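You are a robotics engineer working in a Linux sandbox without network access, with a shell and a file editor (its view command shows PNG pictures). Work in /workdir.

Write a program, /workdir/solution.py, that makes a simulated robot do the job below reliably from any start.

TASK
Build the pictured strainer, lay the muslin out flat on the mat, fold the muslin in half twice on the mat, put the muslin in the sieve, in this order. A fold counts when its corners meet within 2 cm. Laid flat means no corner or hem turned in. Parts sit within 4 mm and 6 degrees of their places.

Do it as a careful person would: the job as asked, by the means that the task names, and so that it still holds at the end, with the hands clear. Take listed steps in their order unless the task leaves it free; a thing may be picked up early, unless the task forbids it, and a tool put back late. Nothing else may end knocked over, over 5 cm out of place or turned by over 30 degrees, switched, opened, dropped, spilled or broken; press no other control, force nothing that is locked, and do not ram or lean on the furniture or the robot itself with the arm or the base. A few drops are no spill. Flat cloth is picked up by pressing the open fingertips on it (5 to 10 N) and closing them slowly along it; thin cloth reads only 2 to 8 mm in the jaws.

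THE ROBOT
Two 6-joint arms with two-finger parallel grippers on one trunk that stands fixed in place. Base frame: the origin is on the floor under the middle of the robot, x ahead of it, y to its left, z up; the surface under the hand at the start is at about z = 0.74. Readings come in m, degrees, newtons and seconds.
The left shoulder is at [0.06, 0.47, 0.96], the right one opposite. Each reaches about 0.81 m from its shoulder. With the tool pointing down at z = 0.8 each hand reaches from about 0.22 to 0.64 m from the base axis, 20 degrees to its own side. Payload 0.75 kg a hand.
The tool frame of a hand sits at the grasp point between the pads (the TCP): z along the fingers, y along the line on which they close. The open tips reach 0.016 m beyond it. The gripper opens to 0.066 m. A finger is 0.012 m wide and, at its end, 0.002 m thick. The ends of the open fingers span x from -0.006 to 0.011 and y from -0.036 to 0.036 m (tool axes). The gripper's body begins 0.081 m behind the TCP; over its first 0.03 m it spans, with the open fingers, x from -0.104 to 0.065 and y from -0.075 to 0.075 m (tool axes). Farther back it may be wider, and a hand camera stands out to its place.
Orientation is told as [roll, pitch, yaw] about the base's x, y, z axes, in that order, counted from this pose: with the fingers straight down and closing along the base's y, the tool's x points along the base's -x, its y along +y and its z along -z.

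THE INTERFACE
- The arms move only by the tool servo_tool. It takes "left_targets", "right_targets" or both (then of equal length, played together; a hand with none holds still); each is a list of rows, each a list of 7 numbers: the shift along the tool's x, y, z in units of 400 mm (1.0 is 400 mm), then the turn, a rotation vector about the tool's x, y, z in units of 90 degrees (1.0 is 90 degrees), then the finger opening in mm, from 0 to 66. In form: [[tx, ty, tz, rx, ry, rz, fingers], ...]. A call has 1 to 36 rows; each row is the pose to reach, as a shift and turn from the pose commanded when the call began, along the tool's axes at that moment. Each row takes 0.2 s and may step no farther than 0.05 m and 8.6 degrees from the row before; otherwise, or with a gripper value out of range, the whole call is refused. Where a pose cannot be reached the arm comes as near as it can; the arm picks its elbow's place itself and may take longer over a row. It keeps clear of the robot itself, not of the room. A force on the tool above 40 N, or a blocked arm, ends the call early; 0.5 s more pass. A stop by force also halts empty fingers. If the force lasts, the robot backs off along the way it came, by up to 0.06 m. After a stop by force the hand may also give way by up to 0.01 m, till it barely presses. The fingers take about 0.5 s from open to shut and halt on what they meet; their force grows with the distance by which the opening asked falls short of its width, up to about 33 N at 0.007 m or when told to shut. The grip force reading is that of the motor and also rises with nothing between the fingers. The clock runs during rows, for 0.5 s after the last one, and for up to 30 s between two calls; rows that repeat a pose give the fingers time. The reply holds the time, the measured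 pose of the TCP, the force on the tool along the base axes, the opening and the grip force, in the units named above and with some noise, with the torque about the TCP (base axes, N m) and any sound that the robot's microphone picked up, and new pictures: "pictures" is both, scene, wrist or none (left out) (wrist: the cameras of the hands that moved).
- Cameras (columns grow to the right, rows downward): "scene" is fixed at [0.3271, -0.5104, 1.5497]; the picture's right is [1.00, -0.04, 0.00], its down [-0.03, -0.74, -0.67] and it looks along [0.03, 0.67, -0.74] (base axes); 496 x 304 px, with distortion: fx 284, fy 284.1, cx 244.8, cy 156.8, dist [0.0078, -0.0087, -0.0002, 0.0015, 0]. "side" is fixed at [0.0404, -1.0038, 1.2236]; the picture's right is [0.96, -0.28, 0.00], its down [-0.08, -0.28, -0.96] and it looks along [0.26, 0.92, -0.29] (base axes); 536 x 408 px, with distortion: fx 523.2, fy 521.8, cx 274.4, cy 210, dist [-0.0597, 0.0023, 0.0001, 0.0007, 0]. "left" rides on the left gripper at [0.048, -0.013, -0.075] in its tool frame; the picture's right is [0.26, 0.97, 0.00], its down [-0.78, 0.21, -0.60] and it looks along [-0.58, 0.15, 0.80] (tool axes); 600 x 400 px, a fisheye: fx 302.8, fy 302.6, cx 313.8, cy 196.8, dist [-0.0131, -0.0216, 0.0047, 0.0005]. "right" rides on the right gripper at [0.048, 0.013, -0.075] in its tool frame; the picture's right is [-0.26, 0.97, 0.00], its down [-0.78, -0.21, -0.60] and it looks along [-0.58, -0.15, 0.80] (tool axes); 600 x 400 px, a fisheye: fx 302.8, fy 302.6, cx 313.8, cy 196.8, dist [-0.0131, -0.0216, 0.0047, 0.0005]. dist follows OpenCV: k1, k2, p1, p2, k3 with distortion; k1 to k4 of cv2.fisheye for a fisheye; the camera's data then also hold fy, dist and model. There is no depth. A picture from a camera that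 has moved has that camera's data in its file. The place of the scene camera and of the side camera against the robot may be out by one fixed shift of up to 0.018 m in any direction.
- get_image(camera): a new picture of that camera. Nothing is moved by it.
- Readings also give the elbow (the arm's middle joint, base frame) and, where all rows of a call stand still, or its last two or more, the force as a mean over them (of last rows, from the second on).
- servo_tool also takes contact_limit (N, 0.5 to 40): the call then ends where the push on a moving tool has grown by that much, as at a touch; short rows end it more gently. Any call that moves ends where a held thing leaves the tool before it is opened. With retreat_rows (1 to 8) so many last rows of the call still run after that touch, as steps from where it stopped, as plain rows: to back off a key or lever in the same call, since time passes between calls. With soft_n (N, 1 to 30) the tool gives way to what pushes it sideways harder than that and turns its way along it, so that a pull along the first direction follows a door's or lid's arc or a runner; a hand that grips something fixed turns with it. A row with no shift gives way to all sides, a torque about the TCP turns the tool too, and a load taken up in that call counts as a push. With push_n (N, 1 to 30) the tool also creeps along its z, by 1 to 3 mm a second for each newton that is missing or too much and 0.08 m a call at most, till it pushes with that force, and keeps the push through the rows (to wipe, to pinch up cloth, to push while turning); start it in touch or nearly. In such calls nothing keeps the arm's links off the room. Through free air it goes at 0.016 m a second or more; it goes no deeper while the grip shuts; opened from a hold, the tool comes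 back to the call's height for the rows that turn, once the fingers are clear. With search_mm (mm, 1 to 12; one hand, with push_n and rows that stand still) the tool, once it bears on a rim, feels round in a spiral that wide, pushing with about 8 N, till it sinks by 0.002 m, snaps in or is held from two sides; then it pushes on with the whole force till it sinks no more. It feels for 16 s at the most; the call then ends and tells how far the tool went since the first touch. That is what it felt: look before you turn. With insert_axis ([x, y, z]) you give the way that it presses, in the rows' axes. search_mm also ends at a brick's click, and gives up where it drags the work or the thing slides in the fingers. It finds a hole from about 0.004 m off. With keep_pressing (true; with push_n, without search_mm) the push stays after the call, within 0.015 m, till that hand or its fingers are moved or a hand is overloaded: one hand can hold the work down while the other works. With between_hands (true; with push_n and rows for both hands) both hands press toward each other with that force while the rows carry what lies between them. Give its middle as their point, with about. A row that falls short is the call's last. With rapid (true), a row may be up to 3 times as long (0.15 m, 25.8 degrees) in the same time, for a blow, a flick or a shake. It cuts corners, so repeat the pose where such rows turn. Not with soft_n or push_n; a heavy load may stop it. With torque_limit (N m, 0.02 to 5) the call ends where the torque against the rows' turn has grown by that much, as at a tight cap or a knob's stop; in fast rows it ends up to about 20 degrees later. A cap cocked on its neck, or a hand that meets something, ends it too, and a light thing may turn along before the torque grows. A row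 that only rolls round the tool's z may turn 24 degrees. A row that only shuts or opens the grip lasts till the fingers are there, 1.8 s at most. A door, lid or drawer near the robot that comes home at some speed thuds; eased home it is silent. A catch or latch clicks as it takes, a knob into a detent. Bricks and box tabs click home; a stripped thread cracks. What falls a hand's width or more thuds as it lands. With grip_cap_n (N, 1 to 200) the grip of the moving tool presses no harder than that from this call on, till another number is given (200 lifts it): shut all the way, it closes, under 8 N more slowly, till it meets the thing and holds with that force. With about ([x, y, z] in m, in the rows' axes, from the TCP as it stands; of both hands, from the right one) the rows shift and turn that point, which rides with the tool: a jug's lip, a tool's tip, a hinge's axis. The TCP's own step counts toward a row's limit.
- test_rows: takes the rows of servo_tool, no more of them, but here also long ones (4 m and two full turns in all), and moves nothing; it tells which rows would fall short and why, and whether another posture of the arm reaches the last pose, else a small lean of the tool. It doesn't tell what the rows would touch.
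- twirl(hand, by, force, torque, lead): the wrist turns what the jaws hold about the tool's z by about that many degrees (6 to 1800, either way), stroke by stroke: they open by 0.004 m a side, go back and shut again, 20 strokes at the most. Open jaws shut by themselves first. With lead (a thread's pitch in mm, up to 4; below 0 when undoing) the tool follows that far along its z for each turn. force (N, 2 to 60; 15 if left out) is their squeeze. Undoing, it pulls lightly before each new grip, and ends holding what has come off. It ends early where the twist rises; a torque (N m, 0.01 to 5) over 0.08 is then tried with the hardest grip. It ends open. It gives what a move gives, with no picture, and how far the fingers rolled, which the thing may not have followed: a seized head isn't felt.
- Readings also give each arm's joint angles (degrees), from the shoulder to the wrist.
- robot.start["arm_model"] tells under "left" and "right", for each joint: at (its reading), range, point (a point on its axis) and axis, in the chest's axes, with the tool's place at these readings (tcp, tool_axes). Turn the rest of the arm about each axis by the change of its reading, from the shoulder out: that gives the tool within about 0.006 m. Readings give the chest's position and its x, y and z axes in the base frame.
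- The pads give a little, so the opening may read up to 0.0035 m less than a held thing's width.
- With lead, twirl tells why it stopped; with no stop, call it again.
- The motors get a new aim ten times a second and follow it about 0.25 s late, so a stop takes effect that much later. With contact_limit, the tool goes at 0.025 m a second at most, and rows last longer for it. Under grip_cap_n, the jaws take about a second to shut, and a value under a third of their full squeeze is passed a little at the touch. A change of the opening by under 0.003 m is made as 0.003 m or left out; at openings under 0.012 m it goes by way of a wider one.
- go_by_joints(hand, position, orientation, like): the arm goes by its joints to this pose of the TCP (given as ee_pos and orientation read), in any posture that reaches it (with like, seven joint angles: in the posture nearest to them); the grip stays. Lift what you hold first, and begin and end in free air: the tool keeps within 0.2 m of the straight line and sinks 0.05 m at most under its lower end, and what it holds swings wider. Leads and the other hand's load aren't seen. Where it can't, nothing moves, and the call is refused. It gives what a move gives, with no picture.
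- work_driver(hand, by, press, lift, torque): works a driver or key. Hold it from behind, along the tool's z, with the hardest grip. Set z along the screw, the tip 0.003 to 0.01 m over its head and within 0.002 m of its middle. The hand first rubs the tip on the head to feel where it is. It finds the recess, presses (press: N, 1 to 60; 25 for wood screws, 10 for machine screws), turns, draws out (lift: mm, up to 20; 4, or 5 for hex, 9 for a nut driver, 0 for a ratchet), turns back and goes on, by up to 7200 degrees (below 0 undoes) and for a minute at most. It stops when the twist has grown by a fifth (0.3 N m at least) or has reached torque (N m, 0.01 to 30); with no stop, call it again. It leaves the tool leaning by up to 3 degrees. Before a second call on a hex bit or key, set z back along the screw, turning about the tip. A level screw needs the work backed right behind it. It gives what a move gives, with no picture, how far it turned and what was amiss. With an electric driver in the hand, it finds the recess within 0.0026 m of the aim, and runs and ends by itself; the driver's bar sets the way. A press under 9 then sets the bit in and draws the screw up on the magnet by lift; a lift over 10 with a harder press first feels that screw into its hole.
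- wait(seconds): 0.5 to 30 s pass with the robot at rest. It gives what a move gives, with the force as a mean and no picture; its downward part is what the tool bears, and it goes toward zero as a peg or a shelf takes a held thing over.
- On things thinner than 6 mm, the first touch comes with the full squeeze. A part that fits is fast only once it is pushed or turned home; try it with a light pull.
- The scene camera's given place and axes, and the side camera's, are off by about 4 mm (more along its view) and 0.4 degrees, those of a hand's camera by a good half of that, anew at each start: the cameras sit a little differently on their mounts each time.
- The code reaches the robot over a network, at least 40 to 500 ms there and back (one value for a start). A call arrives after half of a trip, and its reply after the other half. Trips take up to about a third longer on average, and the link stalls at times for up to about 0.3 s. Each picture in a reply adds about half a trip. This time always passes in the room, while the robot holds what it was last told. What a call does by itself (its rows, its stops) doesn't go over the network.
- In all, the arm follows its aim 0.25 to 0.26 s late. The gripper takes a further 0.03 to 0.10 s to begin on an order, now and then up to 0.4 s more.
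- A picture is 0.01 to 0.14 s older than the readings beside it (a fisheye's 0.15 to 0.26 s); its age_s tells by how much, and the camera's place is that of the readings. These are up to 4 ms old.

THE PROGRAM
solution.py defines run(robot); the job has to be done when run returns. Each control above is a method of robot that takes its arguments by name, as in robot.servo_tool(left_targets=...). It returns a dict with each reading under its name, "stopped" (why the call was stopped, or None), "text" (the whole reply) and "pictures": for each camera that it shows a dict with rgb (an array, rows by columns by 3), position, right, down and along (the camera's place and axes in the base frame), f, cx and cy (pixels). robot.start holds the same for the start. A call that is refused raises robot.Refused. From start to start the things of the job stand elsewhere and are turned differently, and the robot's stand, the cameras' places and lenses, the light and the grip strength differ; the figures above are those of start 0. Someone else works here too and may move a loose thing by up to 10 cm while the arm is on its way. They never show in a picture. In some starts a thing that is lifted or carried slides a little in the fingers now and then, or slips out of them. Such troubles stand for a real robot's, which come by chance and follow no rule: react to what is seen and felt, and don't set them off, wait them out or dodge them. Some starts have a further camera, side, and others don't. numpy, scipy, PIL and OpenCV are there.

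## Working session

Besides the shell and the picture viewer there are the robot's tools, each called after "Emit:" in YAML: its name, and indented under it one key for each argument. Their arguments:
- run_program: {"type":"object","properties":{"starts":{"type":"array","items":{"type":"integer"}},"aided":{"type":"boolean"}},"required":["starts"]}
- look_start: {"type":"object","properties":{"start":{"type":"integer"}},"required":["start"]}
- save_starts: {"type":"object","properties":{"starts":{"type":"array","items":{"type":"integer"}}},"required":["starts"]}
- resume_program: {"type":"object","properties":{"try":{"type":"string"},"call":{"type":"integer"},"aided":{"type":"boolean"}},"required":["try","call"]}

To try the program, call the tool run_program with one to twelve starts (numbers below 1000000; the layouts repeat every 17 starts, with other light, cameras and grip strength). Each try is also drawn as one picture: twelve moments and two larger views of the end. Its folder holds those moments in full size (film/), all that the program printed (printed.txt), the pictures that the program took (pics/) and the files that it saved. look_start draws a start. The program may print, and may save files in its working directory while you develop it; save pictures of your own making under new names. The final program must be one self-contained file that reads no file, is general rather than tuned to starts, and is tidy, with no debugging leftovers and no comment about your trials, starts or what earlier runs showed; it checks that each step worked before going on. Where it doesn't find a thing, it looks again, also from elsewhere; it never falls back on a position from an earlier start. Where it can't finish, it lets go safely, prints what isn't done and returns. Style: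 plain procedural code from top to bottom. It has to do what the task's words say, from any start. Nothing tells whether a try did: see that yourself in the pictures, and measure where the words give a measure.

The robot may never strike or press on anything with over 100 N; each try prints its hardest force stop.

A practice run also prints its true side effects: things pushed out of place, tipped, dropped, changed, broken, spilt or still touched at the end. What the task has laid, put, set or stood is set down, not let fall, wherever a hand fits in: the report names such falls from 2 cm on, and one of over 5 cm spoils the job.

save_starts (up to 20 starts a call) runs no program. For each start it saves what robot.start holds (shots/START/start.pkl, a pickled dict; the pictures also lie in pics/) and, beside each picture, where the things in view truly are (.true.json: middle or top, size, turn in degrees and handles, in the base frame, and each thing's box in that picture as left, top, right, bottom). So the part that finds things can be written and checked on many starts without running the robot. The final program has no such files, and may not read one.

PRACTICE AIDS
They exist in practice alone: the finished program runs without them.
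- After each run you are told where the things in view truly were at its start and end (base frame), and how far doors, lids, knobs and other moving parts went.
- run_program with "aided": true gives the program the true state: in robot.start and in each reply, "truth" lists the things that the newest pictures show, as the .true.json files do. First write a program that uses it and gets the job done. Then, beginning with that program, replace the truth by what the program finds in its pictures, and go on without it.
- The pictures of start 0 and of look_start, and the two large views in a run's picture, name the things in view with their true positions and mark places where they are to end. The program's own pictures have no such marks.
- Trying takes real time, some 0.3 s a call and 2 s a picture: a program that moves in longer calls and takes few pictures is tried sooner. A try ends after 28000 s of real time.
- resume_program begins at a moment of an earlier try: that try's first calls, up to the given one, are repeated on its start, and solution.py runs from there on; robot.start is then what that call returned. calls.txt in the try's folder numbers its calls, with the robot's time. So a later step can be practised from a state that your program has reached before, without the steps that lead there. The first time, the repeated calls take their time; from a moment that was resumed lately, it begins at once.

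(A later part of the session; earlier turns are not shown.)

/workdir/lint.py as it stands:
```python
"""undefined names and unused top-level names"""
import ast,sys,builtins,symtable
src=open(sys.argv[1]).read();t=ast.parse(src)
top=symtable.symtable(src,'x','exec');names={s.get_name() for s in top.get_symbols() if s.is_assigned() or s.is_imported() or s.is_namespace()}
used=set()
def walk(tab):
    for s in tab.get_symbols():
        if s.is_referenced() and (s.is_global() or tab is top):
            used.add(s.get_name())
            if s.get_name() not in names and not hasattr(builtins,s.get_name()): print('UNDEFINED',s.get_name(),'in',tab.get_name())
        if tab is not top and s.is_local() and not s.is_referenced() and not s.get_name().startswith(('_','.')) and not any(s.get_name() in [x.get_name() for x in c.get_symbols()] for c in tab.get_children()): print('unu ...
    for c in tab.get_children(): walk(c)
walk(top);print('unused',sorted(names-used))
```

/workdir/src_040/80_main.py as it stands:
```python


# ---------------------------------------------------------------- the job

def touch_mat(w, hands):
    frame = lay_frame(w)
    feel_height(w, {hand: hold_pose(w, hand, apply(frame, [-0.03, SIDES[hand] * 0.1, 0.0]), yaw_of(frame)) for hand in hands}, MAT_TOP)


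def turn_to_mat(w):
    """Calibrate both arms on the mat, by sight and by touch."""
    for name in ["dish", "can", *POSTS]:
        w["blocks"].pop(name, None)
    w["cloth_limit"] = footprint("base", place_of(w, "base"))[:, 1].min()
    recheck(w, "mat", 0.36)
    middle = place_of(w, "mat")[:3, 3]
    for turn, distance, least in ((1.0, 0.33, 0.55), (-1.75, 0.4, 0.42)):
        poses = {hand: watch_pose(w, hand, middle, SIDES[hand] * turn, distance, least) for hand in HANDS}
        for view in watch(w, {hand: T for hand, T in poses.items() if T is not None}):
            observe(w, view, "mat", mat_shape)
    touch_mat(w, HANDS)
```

```bash
cd /workdir && ./mk hooks.py t23.py && python3 lint.py solution.py | grep -E "UNDEF|^unused \[" ; wc -l src/*.py; cat t23.py; cat hooks.py
```

```text
unused ['MAT_SHAPE', 'resumed', 'see', 'sieve_pat', 'sight_lines', 'snap', 'variant']
   101 src/10_geom.py
   262 src/20_arm.py
   175 src/30_vision.py
   105 src/35_filter.py
   161 src/40_space.py
    51 src/45_map.py
   130 src/50_things.py
   145 src/52_find.py
   279 src/55_build.py
   187 src/60_cloth.py
   192 src/63_pinch.py
   212 src/65_handle.py
   368 src/70_fold.py
    87 src/80_main.py
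  2455 total

def run(robot):
    w = aided_start(robot); w["_until"] = 680; sv = w["true_sieve"]
    assume(w, "sieve", upright(*sv["centre"][:2], sv["centre"][2] + .017, rad(sv["yaw"])), .002, .0004, .02)
    home = place_of(w, "mat")[:3, 3]
    try:
        serve_muslin(w); print("SERVED")
        if _NOW["t"] < 420:
            fetch_from_sieve(w, look_into_sieve(w)[0]); w["_until"] = 700; serve_muslin(w); print("SERVED")
    except GiveUp as e: print("GIVEUP", e)
    if not w["left to do"]: restore_mat(w, home + [.025, -.025, 0] * np.array(w["var"] % 2))
    stand_clear(w)

def begin_fold(w, n, way, extra):
    if w.get("true_corners") is None: w["_n"] = 0; return
    c = w["true_corners"].copy(); o = np.argsort(c @ way); w["_n"], w["_way"], w["_c0"] = n, way, c
    if n == 1:
        print("SIDE", extra); w["_up"], w["_low"] = (sorted(p, key=lambda i: -c[i, 1]) for p in (o[2:], o[:2]))
        print("F0 upper z", (c[w["_up"], 2] * 1e3 - 744).round(), "lower z", (c[w["_low"], 2] * 1e3 - 744).round(), "hems", np.linalg.norm(c[w["_up"][0]] - c[w["_up"][1]]).round(3), np.linalg.norm(c[w["_low"][0]] - c[w["_low"][1]]).round(3), "open", w["open"])
    else:
        w["_goal"] = extra; pairs_state(w, "before")
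def ends_state(w, ends):
    if w.get("_n"): print("lower est-true", [((ends[h]["corner"] - w["true_corners"][i]) @ np.c_[ends[h]["way"], ends[h]["aside"]] * 1e3).round() for h, i in zip(HANDS, w["_low"])])
def pairs_state(w, tag):
    c = w["true_corners"]; way = w["_way"]; I = lambda v: "%4.0f%4.0f%3.0f" % tuple(v * 1e3); flat = lambda p: p * [1, 1, 0] + UP * .744
    up, low = w["_up"], w["_low"]
    if w["_n"] == 1:
        ac = np.cross(UP, way); ac *= np.sign(ac[1])
        print("F1 %-9s" % tag, " | ".join(I(np.array([way, s * ac, UP]) @ (c[u] - flat(c[l]))) + " lz%3.0f d%3.0f" % (c[l, 2] * 1e3 - 744, np.linalg.norm(c[u] - c[l]) * 1e3) for u, l, s in zip(up, low, (1, -1))), "| lower", c[low, :2].tolist(), "%.3f" % np.linalg.norm(c[low[0]] - c[low[1]]))
    else:
        r = int(way[1] < 0); ac = np.cross(UP, way); F = np.array([way, ac * np.sign(ac @ w["open_side"]), UP]); o = flat(c[low[r]])
        d = np.linalg.norm(c[:, None] - c[None], axis=2).max(); d2 = np.linalg.norm(c[:, None, :2] - c[None, :, :2], axis=2).max()
        print("F2 %-9s L2%s | U2%s | U1%s | L1%s | spread %.0f planar %.0f" % (tag, I(F @ (c[low[r]] - w["_goal"])), I(F @ (c[up[r]] - o)), I(F @ (c[up[1 - r]] - o)), I(F @ (c[low[1 - r]] - o)), d * 1e3, d2 * 1e3))
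_cloth_state = cloth_state
def cloth_state(w, tag=""):
    if "truth" not in w["reply"]: return
    w.setdefault("true_corners", None); c = _cloth_state(w, tag)
    if w.get("_n"): pairs_state(w, tag)
    return c
def corner_map(w, view, end):
    N = 180; g = np.stack(np.meshgrid(np.linspace(.045, -.045, N), np.linspace(-.045, .045, N), indexing="ij"), -1)
    P = end["corner"] + g[..., :1] * end["way"] + g[..., 1:] * end["aside"]; v = dict(view, camera=camera_pose(w, view))
    uv = pixels(v, P.reshape(-1, 3)).reshape(N, N, 2).astype(np.float32); im = cv2.remap(v["rgb"], uv[..., 0], uv[..., 1], cv2.INTER_CUBIC).astype(float)
    im = np.ascontiguousarray((255 * np.clip(im / np.percentile(im[..., 0], 97), 0, 1.03) ** 2.5 / 1.1).astype(np.uint8))
    U = lambda p: (int(((p - end["corner"]) @ end["aside"] + .045) * 2000), int((.045 - (p - end["corner"]) @ end["way"]) * 2000))
    cv2.drawMarker(im, (90, 90), (0, 200, 0), cv2.MARKER_CROSS, 9); cv2.circle(im, U(beyond(end, *foremost_corner(end))), 3, (255, 0, 0), 1)
    for t in truth(w, "muslin"):
        for i, p in enumerate(t["own_corners"]): cv2.drawMarker(im, U(np.array(p)), (255, 0, 255) if i in w["_up"] else (0, 90, 255), cv2.MARKER_TILTED_CROSS, 7)
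    cv2.putText(im, "%d %s F%d" % (len(_LOG), view["hand"][0], w.get("_n", 0)), (3, 12), 0, .4, (255, 255, 0), 1); _SHOTS.append(im)
    cv2.imwrite("corners.png", np.hstack(_SHOTS[-12:])[..., ::-1])
def sieve_pat(w, T, way):
    T = shifted(T, .012 * way + .006 * UP); come_over(w, {"left": raised(T, .01)}, {"left": [0.]}); touch_down(w, {"left": T}); rise(w, ["left"], .07); cloth_state(w, "patted")
_search = search_cloth
def search_cloth(w):
    c = _search(w); checkpoint(w, "seen")
    if _NOW["t"] > w.get("_until", 1e9) - 170 * (w.get("_n", 0) == 0) and w.get("_n", 0) < 2: raise GiveUp("LATE")
    return c
_lay_flat = lay_flat
def lay_flat(w):
    w["_n"] = 0; return _lay_flat(w)
```

```bash
cd /workdir && cat src/70_fold.py src/80_main.py
```

```text
# ---------------------------------------------------------------- folding
# Layers cannot be told apart in a picture, so a corner is only seen while it juts out from the others.
# A fold's end is told by its lowest corner, the way in which the top layer was laid, and the way out to its side.

MIDDLE_RIDGE = (0.001, 0.057, 0.029, 0.0)
END_SCOOPS = [(-0.008, tab, tab, 0.0027) for tab in (0.027, 0.033, 0.036)]
CORNER_SCOOPS = [(-0.008, tab, tab, 0.0042) for tab in (0.038, 0.046, 0.05)]
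STAGGER, OVERLAP, END_INSET = 0.036, 0.003, 0.045
# Where the top layer is to end (ahead, aside), how far off it may be, and how far inside its corner it is drawn back.
FIRST_FOLD = {"left": ((0.002, 0.001), (0.004, 0.007), (0.04, 0.027)), "right": ((0.002, -0.006), (0.004, 0.007), (0.04, 0.027))}
SECOND_FOLD = ((0.007, -0.002), (0.006, 0.013), (0.006, 0.013))


def fold_ends(cloth, toward):
    """The two corners that lie behind and the two that lie ahead in this direction, in matching order."""
    turned = (np.roll(corners_of(cloth), -k, 0) for k in range(4))
    a, b, c, d = max(turned, key=lambda own: unit(own[2] - own[1] + own[3] - own[0]) @ toward)
    return np.array([a, b]), np.array([d, c])


def look_at_ends(w, ends):
    """Look straight down on these ends, and note the muslin's points at each: ahead of its corner, and out to its side."""
    options = [{hand: watch_pose(w, hand, end["corner"], SIDES[hand] * turn, 0.24) for hand, end in ends.items()}
               for turn in (0.0, -0.5, 0.5, -1.0)]
    options = [poses for poses in options if all(T is not None for T in poses.values())]
    if not options:
        raise GiveUp("cannot look at the fold")
    poses = max(options, key=lambda poses: min(clearance(w, poses), 0.02))
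    for tasks in in_turns(w, [{"hand": hand, "pose": T} for hand, T in poses.items()]):
        park_others(w, tasks)
        for view in watch(w, {hand: poses[hand] for hand in tasks}):
            end = ends[view["hand"]]
            local = (MAP_XY - end["corner"][:2]) @ np.c_[end["way"], end["aside"]][:2]
            cells = tidy(np.all(cloth_cells(w, view), 0), 1, 1) & np.all((local > -0.045) & (local < 0.05), 2)
            pieces = cv2.connectedComponents(cells)[1]
            inner = pieces[(cells > 0) & np.all(local < 0, 2)]
            end["points"] = local[pieces == np.bincount(inner).argmax()] if len(inner) > 20 else np.full((1, 2), -0.045)
            corner_map(w, view, end)  # DEV


def foremost_corner(end):
    """Where the foremost layer's corner lies: how far ahead of the end's corner, and out to its side."""
    ahead, aside = end["points"].T
    front = np.percentile(ahead[aside > aside.max() - 0.035], 99.5)
    return front, np.percentile(aside[ahead > front - np.clip(front - 0.003, 0.006, 0.016)], 99)


def beyond(end, ahead, aside):
    return end["corner"] + ahead * end["way"] + aside * end["aside"]


def true_up(w, ends):
    """Draw the top layer out until it shows at these ends, and then to its place; tell whether it lies there."""
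    shown = set()
    for extra in (0.0, 0.002, 0.004, 0.005, 0.005, 0.006):
        look_at_ends(w, ends)
        drags = []
        for hand, end in ends.items():
            corner, (place, leeway, inset) = np.array(foremost_corner(end)), end["wanted"]
            print("overhang", hand, (corner * 1e3).round(1))  # DEV
            if corner.min() < -0.035:
                return False
            if corner[0] < 0.005 and hand not in shown:
                drags.append((beyond(end, *corner - (0.04, 0.027)), 0.012 * end["way"], end["way"]))
                continue
            shown.add(hand)
            back, out = max(corner[0] - place[0], 0.0), corner[1] - place[1]
            if back > leeway[0] + extra or abs(out) > leeway[1] + extra:
                shift = -back * end["way"] - (out + 6 * inset[0] * back) * end["aside"]
                drags.append((beyond(end, *corner - inset), shift, end["way"]))
        if not drags:
            return True
        drag(w, drags)
    return False


def strip_places(w, trail):
    """Places for the middle of the doubled muslin; the best leave the left hand upright and on the mat for what follows."""
    along, costs = np.cross(UP, trail), []
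    for ahead, aside in itertools.product(np.arange(-0.01, 0.035, 0.01), np.arange(-0.04, 0.005, 0.01)):
        middle = place_of(w, "mat")[:3, 3] + ahead * trail + aside * along
        loose, moved = middle - 0.06 * trail + 0.13 * along, middle - 0.06 * trail - 0.12 * along
        scoop = at_tip(tool_axes(bearing(along - trail) - np.pi / 2, 0.0, -0.1), loose + 0.01 * (trail - along))
        shortfalls = (0.026 - on_mat_by(w, loose), 0.01 - on_mat_by(w, moved), -0.01 - on_mat_by(w, moved + 0.12 * trail),
                      0.016 - room_left(arm_balls(w, "left", scoop)[3:], w["blocks"].values()),
                      np.linalg.norm((moved + END_INSET * trail - w["left"]["points"][1])[:2]) - 0.585)
        costs.append((np.sum(np.maximum(shortfalls, 0) ** 2) + 0.02 * (ahead ** 2 + aside ** 2), middle))
    return [middle for _, middle in sorted(costs, key=lambda option: option[0])]


def middle_routes(w, hand, middle, spoke, way, trail, end):
    """Ways for a hand to lift a point of the fold line, swing round and trail both halves down: (grasp, poses)."""
    swing = wrap(bearing(trail) - bearing(way))
    stages = [(middle + (end - 0.18 * trail - middle) * share + 0.145 * UP, share) for share in np.linspace(0, 1, 4)]
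    stages += [(end - behind * trail + height * UP, 1.0) for behind, height in ((0.135, 0.1), (0.045, 0.04), (0.0, 0.008))]
    found = []
    for grasp in grasps_at(w, hand, middle + spoke - MIDDLE_RIDGE[2] * way, way, MIDDLE_RIDGE):
        yaw, route = split_turn(w[hand], grasp["pose"])[2], []
        for point, share in stages:
            T = hold_pose(w, hand, point + rot(UP * swing * share) @ (spoke + 0.0015 * unit(spoke)), yaw + swing * share)
            if T is None or abs(split_turn(w[hand], T)[2] - yaw - swing * share) > 1:
                break
            route.append(T)
        else:
            found.append((grasp, route))
    return found


def plan_first_fold(w, cloth):
    """Both hands' grasps and routes, and the way they trail the muslin; or None."""
    behind, ahead = fold_ends(cloth, heading(yaw_of(lay_frame(w))))
    way = unit((ahead - behind).sum(0))
    right, left = sorted((behind + ahead) / 2 - STAGGER / 2 * way, key=lambda point: point[1])
    for turn, choice in ((-0.7, 0), (-0.55, 0), (-0.7, 4), (-0.4, 0), (-0.55, 10)):
        trail = heading(turn)
        end = strip_places(w, trail)[choice] + 0.058 * trail
        for reach in ((0.36, -0.36), (0.4, -0.4), (0.39, -0.43), (0.36, -0.45), (0.3, -0.3)):
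            options = [middle_routes(w, hand, (left + right) / 2, own * (left - right), way, trail, end)
                       for hand, own in zip(HANDS, reach)]
            for both in sorted(itertools.product(*options), key=lambda both: both[0][0]["cost"] + both[1][0]["cost"]):
                grasps, routes = (dict(zip(HANDS, own)) for own in zip(*both))
                if tightest(w, {hand: grasps[hand]["pose"] for hand in HANDS}, routes) > 0.004:
                    print("fold plan", turn, choice, reach, ((end - 0.058 * trail - place_of(w, "mat")[:3, 3]) @ np.c_[trail, np.cross(UP, trail)] * 1e3).round(), [np.degrees(split_turn(w[h], T)).round() for h in HANDS for T in (grasps[h]["pose"], routes[h][3], routes[h][-1])])  # DEV
                    return grasps, routes, trail
    return None


def find_lower_corners(w, ends):
    """Move the ends' corners to those of the lower layer, which juts out; tell whether they are a hem's length apart."""
    look_at_ends(w, ends)
    choices = []
    for end in ends.values():
        ahead, aside = foremost_corner(end)
        widest = end["points"][end["points"][:, 0] > ahead - 0.022, 1].max()
        choices.append([(0.0, beyond(end, ahead, aside)), (0.004, beyond(end, ahead, widest))])
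    miss, first, second = min(((abs(np.linalg.norm(a - b) - SIDE) + doubt_a + doubt_b, a, b)
                               for (doubt_a, a), (doubt_b, b) in itertools.product(*choices)), key=lambda option: option[0])
    for end, corner in zip(ends.values(), (first, second)):
        end["corner"] = corner
    return miss < 0.02


def fold_first(w, cloth):
    """Lift the flat muslin along its middle line, trail it down and true it up; tell whether the corners were seen to meet."""
    plan = plan_first_fold(w, cloth)
    if plan is None:
        lay_anew(w, cloth, True)
        return False
    grasps, routes, way = plan
    begin_fold(w, 1, -grasps["left"]["way"], 1); w["_way"] = -way  # DEV
    if not pinch(w, grasps):
        return False
    carry(w, {hand: routes[hand][:4] for hand in HANDS}, 0.025)
    held = carry(w, {hand: routes[hand][4:] for hand in HANDS}, 0.018)
    w["held_at"], w["open_side"] = [tip_of(tool(w, hand)) for hand in HANDS], -way
    let_go(w, dict.fromkeys(HANDS, way), 0.024)
    closed, hem = fold_ends(search_cloth(w), -way)
    lengths = (closed - hem) @ way
    ends = {hand: {"corner": hem[k], "way": -way, "aside": unit(hem[k] - hem[1 - k]), "wanted": FIRST_FOLD[hand],
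                   "short": 0.03 + np.clip(lengths[k] - 0.133, -0.012, 0.015)} for hand, k in zip(HANDS, np.argsort(-hem[:, 1]))}
    print("lengths", lengths)  # DEV
    if not held or np.abs(lengths - 0.134).max() > 0.03 or not find_lower_corners(w, ends):
        return False
    print("lower", np.linalg.norm(ends["left"]["corner"] - ends["right"]["corner"]), [(h, e["corner"].round(4), round(e["short"] * 1e3)) for h, e in ends.items()]); ends_state(w, ends)  # DEV
    drag(w, [(beyond(end, -0.035 - end["short"], -0.028), -(end["short"] + 0.012) * way, way) for end in ends.values()])
    if not true_up(w, ends):
        return False
    w["ends"] = {hand: beyond(end, *np.percentile(end["points"], 99.7, axis=0)) for hand, end in ends.items()}
    cloth_state(w, "trued")  # DEV
    drag(w, [(beyond(end, -0.011, -0.013), np.zeros(3), end["way"]) for end in ends.values()], 5.0)
    return True


def scoops_at(w, cloth, point, way, style):
    """The left hand's ways to scoop up all layers near a point."""
    return [grasp for grasp in edge_grasps(w, "left", cloth, point, way, style) if grasp["style"] == style]


def turning_route(w, grasp, start, goal):
    """How far back the fingers can point, and the poses that turn the muslin's point `start` over onto `goal`; or None."""
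    way, first = unit(goal - start), tip_of(grasp["held"])
    span = goal - start + (OVERLAP - 2 * (first - start) @ way) * way
    twist = 2 * wrap(bearing(way) - bearing(grasp["way"]))
    hinge = np.cross(UP, rot(UP * twist) @ grasp["way"])
    for back in np.arange(0.6, -0.65, -0.1):
        route = [at_tip(rot(hinge * back * share) @ rot(UP * twist * share) @ grasp["held"][:3, :3],
                        first + span * (1 - np.cos(np.pi * share)) / 2
                        + UP * (0.008 * share + 0.38 * (span @ way) * np.sin(np.pi * share)))
                 for share in np.linspace(0.1, 1.0, 10)]
        if all(fits(w, "left", T, 0.003) for T in [shifted(route[-1], 0.03 * way)] + route[::-1]):
            return back, route
    return None


def layer_left(w, grasp):
    """Whether the left hand's camera still sees muslin lying where this scoop has lifted it from."""
    cloth, seen = cloth_cells(w, look(w, "left"))
    middle = tip_of(grasp["held"]) - (0.25 * grasp["style"][2] + 0.005) * grasp["way"]
    zone = seen & covered(upright(*middle, bearing(grasp["way"])), 0.009, 0.02)
    print("zone", zone.sum(), (cloth & zone).sum())  # DEV
    return (cloth & zone).sum() > 0.5 * zone.sum()


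def lift_all_layers(w, grasp, route):
    """Scoop up the muslin's edge and lift it along the route; put it back if it slips or a layer stays behind."""
    if not pinch(w, {"left": grasp}, again=False):
        return False
    held = carry(w, {"left": route}, 0.014)
    cloth_state(w, "lifted")  # DEV
    if held and not layer_left(w, grasp):
        return True
    carry(w, {"left": route[-2::-1] + [raised(grasp["held"], 0.005)]}, 0.014)
    let_go(w, {"left": -grasp["way"]}, grasp["style"][2])
    return False


def plan_second_fold(w, cloth, style):
    """The best way for the left hand to scoop up one end of the doubled muslin and turn it over, or None."""
    plans = []
    for cost, (moved, resting) in enumerate((HANDS[::-1], HANDS)):
        start, goal = w["ends"][moved], w["ends"][resting]
        way = unit(goal - start)
        across = np.cross(way, np.cross(way, w["open_side"]))
        for skew in (0.0, 0.25, 0.5):
            for grasp in scoops_at(w, cloth, start + END_INSET * across, np.cos(skew) * way + np.sin(skew) * across, style):
                if found := turning_route(w, grasp, start, goal):
                    plans.append({"cost": cost + grasp["cost"] + 4 * skew ** 2 - 1.5 * found[0], "grasp": grasp,
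                                  "back": found[0], "route": found[1],
                                  "end": {"corner": goal, "way": way, "aside": -across, "wanted": SECOND_FOLD}})
    return min(plans, key=lambda plan: plan["cost"], default=None)


def fold_second(w):
    """Turn one end of the doubled muslin over onto the other; tell whether the corners were seen to meet."""
    for style in END_SCOOPS:
        cloth = search_cloth(w)
        plan = plan_second_fold(w, cloth, style) if has_folds(cloth, 1) else None
        if plan is None:
            return False
        route, end = plan["route"], plan["end"]
        print("turn", plan["grasp"]["style"], round(plan["back"], 2), round(plan["cost"], 2), end["way"].round(1)); begin_fold(w, 2, end["way"], end["corner"])  # DEV
        if lift_all_layers(w, plan["grasp"], route[:3]):
            break
    else:
        return False
    held = carry(w, {"left": route[3:]}, 0.014)
    settle(w, "left", route[-1], 0.003, TIP, 1)
    print("turned", miss_of(w, "left", route[-1], TIP) * 1e3, w["left"]["opening"]); cloth_state(w, "down")  # DEV
    level = at_tip(rot(np.cross(end["way"], UP) * max(plan["back"], 0)) @ route[-1][:3, :3], tip_of(route[-1]) - 0.002 * UP)
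    let_go(w, {"left": end["way"]}, style[2] + 0.006, poses={"left": level}, opening=20.0)
    cloth_state(w, "released")  # DEV
    w.update(held_at=[end["corner"]], let_go_at=end["corner"], loose_end={hand_at(w, end["corner"]): end}, folded_twice=held)
    if held:
        drag(w, [(beyond(end, -0.048, -0.028), 0.012 * end["way"], end["way"])])
    return held and true_up(w, w["loose_end"])


# ---------------------------------------------------------------- into the sieve

SIEVE_DEPTH, SIEVE_INSIDE = 0.028, 0.079


def sieve_route(w, grasp, inward):
    """The left hand's poses that take the hanging muslin over the sieve and trail it in, and the way it trails; or None."""
    sieve, routes = place_of(w, "sieve"), []
    floor, first_yaw = sieve[:3, 3] - UP * SIEVE_DEPTH, split_turn(w["left"], grasp["held"])[2]
    for way in (heading(yaw_of(sieve) + (k + 0.5) * np.pi / 2) for k in range(4)):
        yaw = first_yaw + wrap(bearing(way) - bearing(-inward))
        points = [floor + way * ahead + UP * height for ahead, height in
                  ((-0.078, 0.193), (-0.078, 0.143), (-0.024, 0.09), (0.03, 0.036), (0.05, 0.009))]
        route = [hold_pose(w, "left", np.r_[(tip_of(grasp["held"]) + 0.1 * inward)[:2], points[0][2]], first_yaw)]
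        route += [hold_pose(w, "left", point, yaw, margin=-1.0) for point in points]
        if all(T is not None for T in route) and all(abs(split_turn(w["left"], T)[2] - yaw) < 1 for T in route[1:]):
            routes.append((abs(yaw - first_yaw) + 4 * tilt_of(route[-1] @ pose(DOWN)), route, way))
    return min(routes, key=lambda option: option[0])[1:] if routes else None


def plan_carry(w, cloth, style):
    """How the left hand scoops up the folded muslin by its loose corners: grasp, first lift, route and its way; or None."""
    corners = corners_of(cloth)
    corner = min(corners, key=lambda corner: np.linalg.norm(corner - w["held_at"][0]))
    inward, grasps = unit(corners.mean(0) - corner), []
    for skew in (0.0, 0.3, -0.3, 0.6, -0.6):
        way = rot(UP * skew) @ inward
        grasps += [dict(grasp, cost=grasp["cost"] + 12 * skew ** 2)
                   for grasp in scoops_at(w, cloth, corner + 0.04 * abs(skew) * (inward - way), way, style)]
    for grasp in sorted(grasps, key=lambda grasp: grasp["cost"]):
        plan, yaw = sieve_route(w, grasp, inward), split_turn(w["left"], grasp["held"])[2]
        lift = [hold_pose(w, "left", tip_of(grasp["held"]) + ahead * inward + height * UP, yaw)
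                for ahead, height in ((0.005, 0.03), (0.03, 0.07))]
        if plan is not None and all(T is not None for T in lift):
            print("carry", grasp["style"], np.degrees(wrap(bearing(grasp["way"]) - bearing(inward))).round(), np.degrees(split_turn(w["left"], grasp["pose"])).round(), np.degrees(split_turn(w["left"], plan[0][-1])).round())  # DEV
            return grasp, lift, *plan
    return None


def press_corners(w, T, way):
    """Stroke down the tab by which the muslin was set in the sieve at T."""
    move(w, "left", shifted(T, 0.05 * UP - 0.012 * way), grip=0.0)
    move(w, "left", shifted(T, 0.015 * UP - 0.004 * way), shifted(T, 0.006 * UP + 0.018 * way), step=0.01)
    touch_down(w, {"left": shifted(T, 0.02 * way)})
    rise(w, ["left"], 0.07)


def look_into_sieve(w):
    """The points of the sieve's floor that muslin covers, their share of it, and the share of its rim under muslin."""
    sieve = place_of(w, "sieve")
    view = without_surroundings(w, view_of(w, sieve[:3, 3], 0.5, 0.3), sieve[2, 3] + 0.01)
    colour, seen = overhead(view, sieve[2, 3] - SIEVE_DEPTH + 0.008)
    floor = seen & covered(sieve, SIEVE_INSIDE, SIEVE_INSIDE)
    mesh, white = np.percentile(colour[floor, 0], [12, 97])
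    least = max(0.4 * mesh + 0.6 * white, 1.2 * mesh)
    cloth = (tidy(colour[..., 0] > least, 4, 0) > 0) & floor
    colour, seen = overhead(view, sieve[2, 3])
    rim = seen & covered(sieve, 0.0855, 0.0855) & ~covered(sieve, 0.0815, 0.0815)
    on_rim = (colour[..., 0] > least) & (colour[..., 0] > 0.88 * colour[..., 1]) & rim
    print("in sieve", round(cloth.sum() / floor.sum(), 2), round(on_rim.sum() / max(rim.sum(), 1), 3), mesh, white, floor.sum())  # DEV
    return MAP_XY[cloth], cloth.sum() / floor.sum(), on_rim.sum() / max(rim.sum(), 1)


def fetch_from_sieve(w, points):
    """Take the muslin, which covers these points, out of the sieve and back to the mat."""
    sieve = place_of(w, "sieve")
    inner = points[np.linalg.norm(points - sieve[:2, 3], axis=1) < 0.035]
    spot = np.r_[inner.mean(0) if len(inner) else sieve[:2, 3], sieve[2, 3] - SIEVE_DEPTH + 0.008]
    T = hold_pose(w, "left", spot, outward(w, "left", spot), margin=-1.0)
    route = None if T is None else trail_route(w, "left", T)
    if route is None:
        raise GiveUp("the muslin lies badly in the sieve")
    trail_out(w, {"hand": "left", "way": unit(T[:3, 1] * [1, 1, 0]), "style": RIDGE, "pose": T, "held": T}, route)


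def put_in_sieve(w):
    """Scoop up the folded muslin by its loose corners and lay it in the sieve; tell whether it is seen to lie there."""
    recheck(w, "sieve")
    for style in CORNER_SCOOPS:
        cloth = search_cloth(w)
        plan = plan_carry(w, cloth, style) if has_folds(cloth, 2) else None
        if plan is None:
            return False
        grasp, lift, route, way = plan
        if lift_all_layers(w, grasp, lift):
            break
        if not true_up(w, w["loose_end"]):
            return False
    else:
        return False
    held = carry(w, {"left": route[:1]}, 0.025) and carry(w, {"left": route[1:2]}, 0.025)
    cloth_state(w, "hanging")  # DEV
    if held:
        carry(w, {"left": route[2:]}, 0.012)
    cloth_state(w, "down")  # DEV
    regain_aims(w, ["left"])
    set_grips(w, ["left"], 20.0)
    ahead = shifted(tool(w, "left"), 0.018 * way)
    move(w, "left", ahead, raised(ahead, 0.055), grip=26.0, step=0.014)
    cloth_state(w, "laid")  # DEV
    if held:
        press_corners(w, route[-1], way)
    points, on_floor, on_rim = look_into_sieve(w)
    cloth_state(w, "end")  # DEV
    if 0.45 < on_floor < 0.8 and on_rim < 0.015:
        return True
    if on_floor > 0.15:
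        fetch_from_sieve(w, points)
    return False


# ---------------------------------------------------------------- the job

STEPS = ["build the strainer", "lay the muslin out flat", "fold it in half twice", "put it in the sieve"]


def touch_mat(w, hands):
    frame = lay_frame(w)
    feel_height(w, {hand: hold_pose(w, hand, apply(frame, [-0.03, SIDES[hand] * 0.1, 0.0]), yaw_of(frame)) for hand in hands}, MAT_TOP)


def turn_to_mat(w):
    """Calibrate both arms on the mat, by sight and by touch."""
    for name in ["dish", "can", *POSTS]:
        w["blocks"].pop(name, None)
    w["cloth_limit"] = footprint("base", place_of(w, "base"))[:, 1].min()
    recheck(w, "mat", 0.36)
    middle = place_of(w, "mat")[:3, 3]
    for turn, distance, least in ((1.0, 0.33, 0.55), (-1.75, 0.4, 0.42)):
        poses = {hand: watch_pose(w, hand, middle, SIDES[hand] * turn, distance, least) for hand in HANDS}
        for view in watch(w, {hand: T for hand, T in poses.items() if T is not None}):
            observe(w, view, "mat", mat_shape)
    touch_mat(w, HANDS)


def serve_muslin(w):
    """Lay the muslin out, fold it twice and put it in the sieve; begin again wherever a step is seen to have failed."""
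    for _ in range(6):
        w["left to do"] = STEPS[1:]
        cloth = lay_flat(w)
        print("FLAT")  # DEV
        w["left to do"] = STEPS[2:]
        if fold_first(w, cloth) and fold_second(w):
            print("FOLDED")  # DEV
            w["left to do"] = STEPS[3:]
            if put_in_sieve(w):
                w["left to do"] = []
                return
        print("AGAIN")  # DEV
    raise GiveUp("the folds do not come out true")


def restore_mat(w, home):
    """Slide the bare mat back if handling the muslin has shifted it."""
    for push in (9.0, 15.0):
        recheck(w, "mat", 0.36)
        middle = place_of(w, "mat")[:3, 3]
        print("mat off", (home - middle) * 1e3)  # DEV
        if np.linalg.norm(home - middle) < 0.03:
            break
        drag(w, [(middle, (home - middle) * [1, 1, 0], home - middle)], push)


def stand_clear(w):
    """Set down what a hand may still hold, and take both hands out of the way."""
    regain_aims(w, HANDS)
    for hand in HANDS:
        if w[hand]["grip"] == 0 and holds_cloth(w, hand):
            T = tool(w, hand)
            move(w, hand, raised(T, MAT_TOP + 0.003 - tip_of(T)[2]), step=0.01, contact_limit=12.0)
            regain_aims(w, [hand])
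            set_grips(w, [hand], 1000 * w[hand]["opening"] + 16)
            rise(w, [hand], 0.08)
    travel(w, {hand: park(w, hand) for hand in HANDS})


def run(robot):
    w = new_world(robot)
    w["left to do"] = STEPS
    try:
        regain_aims(w, HANDS)
        survey(w)
        touch_mat(w, ["left"])
        build_strainer(w)
        w["left to do"] = STEPS[1:]
        turn_to_mat(w)
        home = place_of(w, "mat")[:3, 3]
        serve_muslin(w)
        restore_mat(w, home)
    except (GiveUp, robot.Refused) as trouble:
        print("Stopped:", trouble)
    try:
        stand_clear(w)
    except (GiveUp, robot.Refused) as trouble:
        print("The hands could not be parked:", trouble)
    print("Not done: " + "; ".join(w["left to do"]) if w["left to do"] else "Done.")
```

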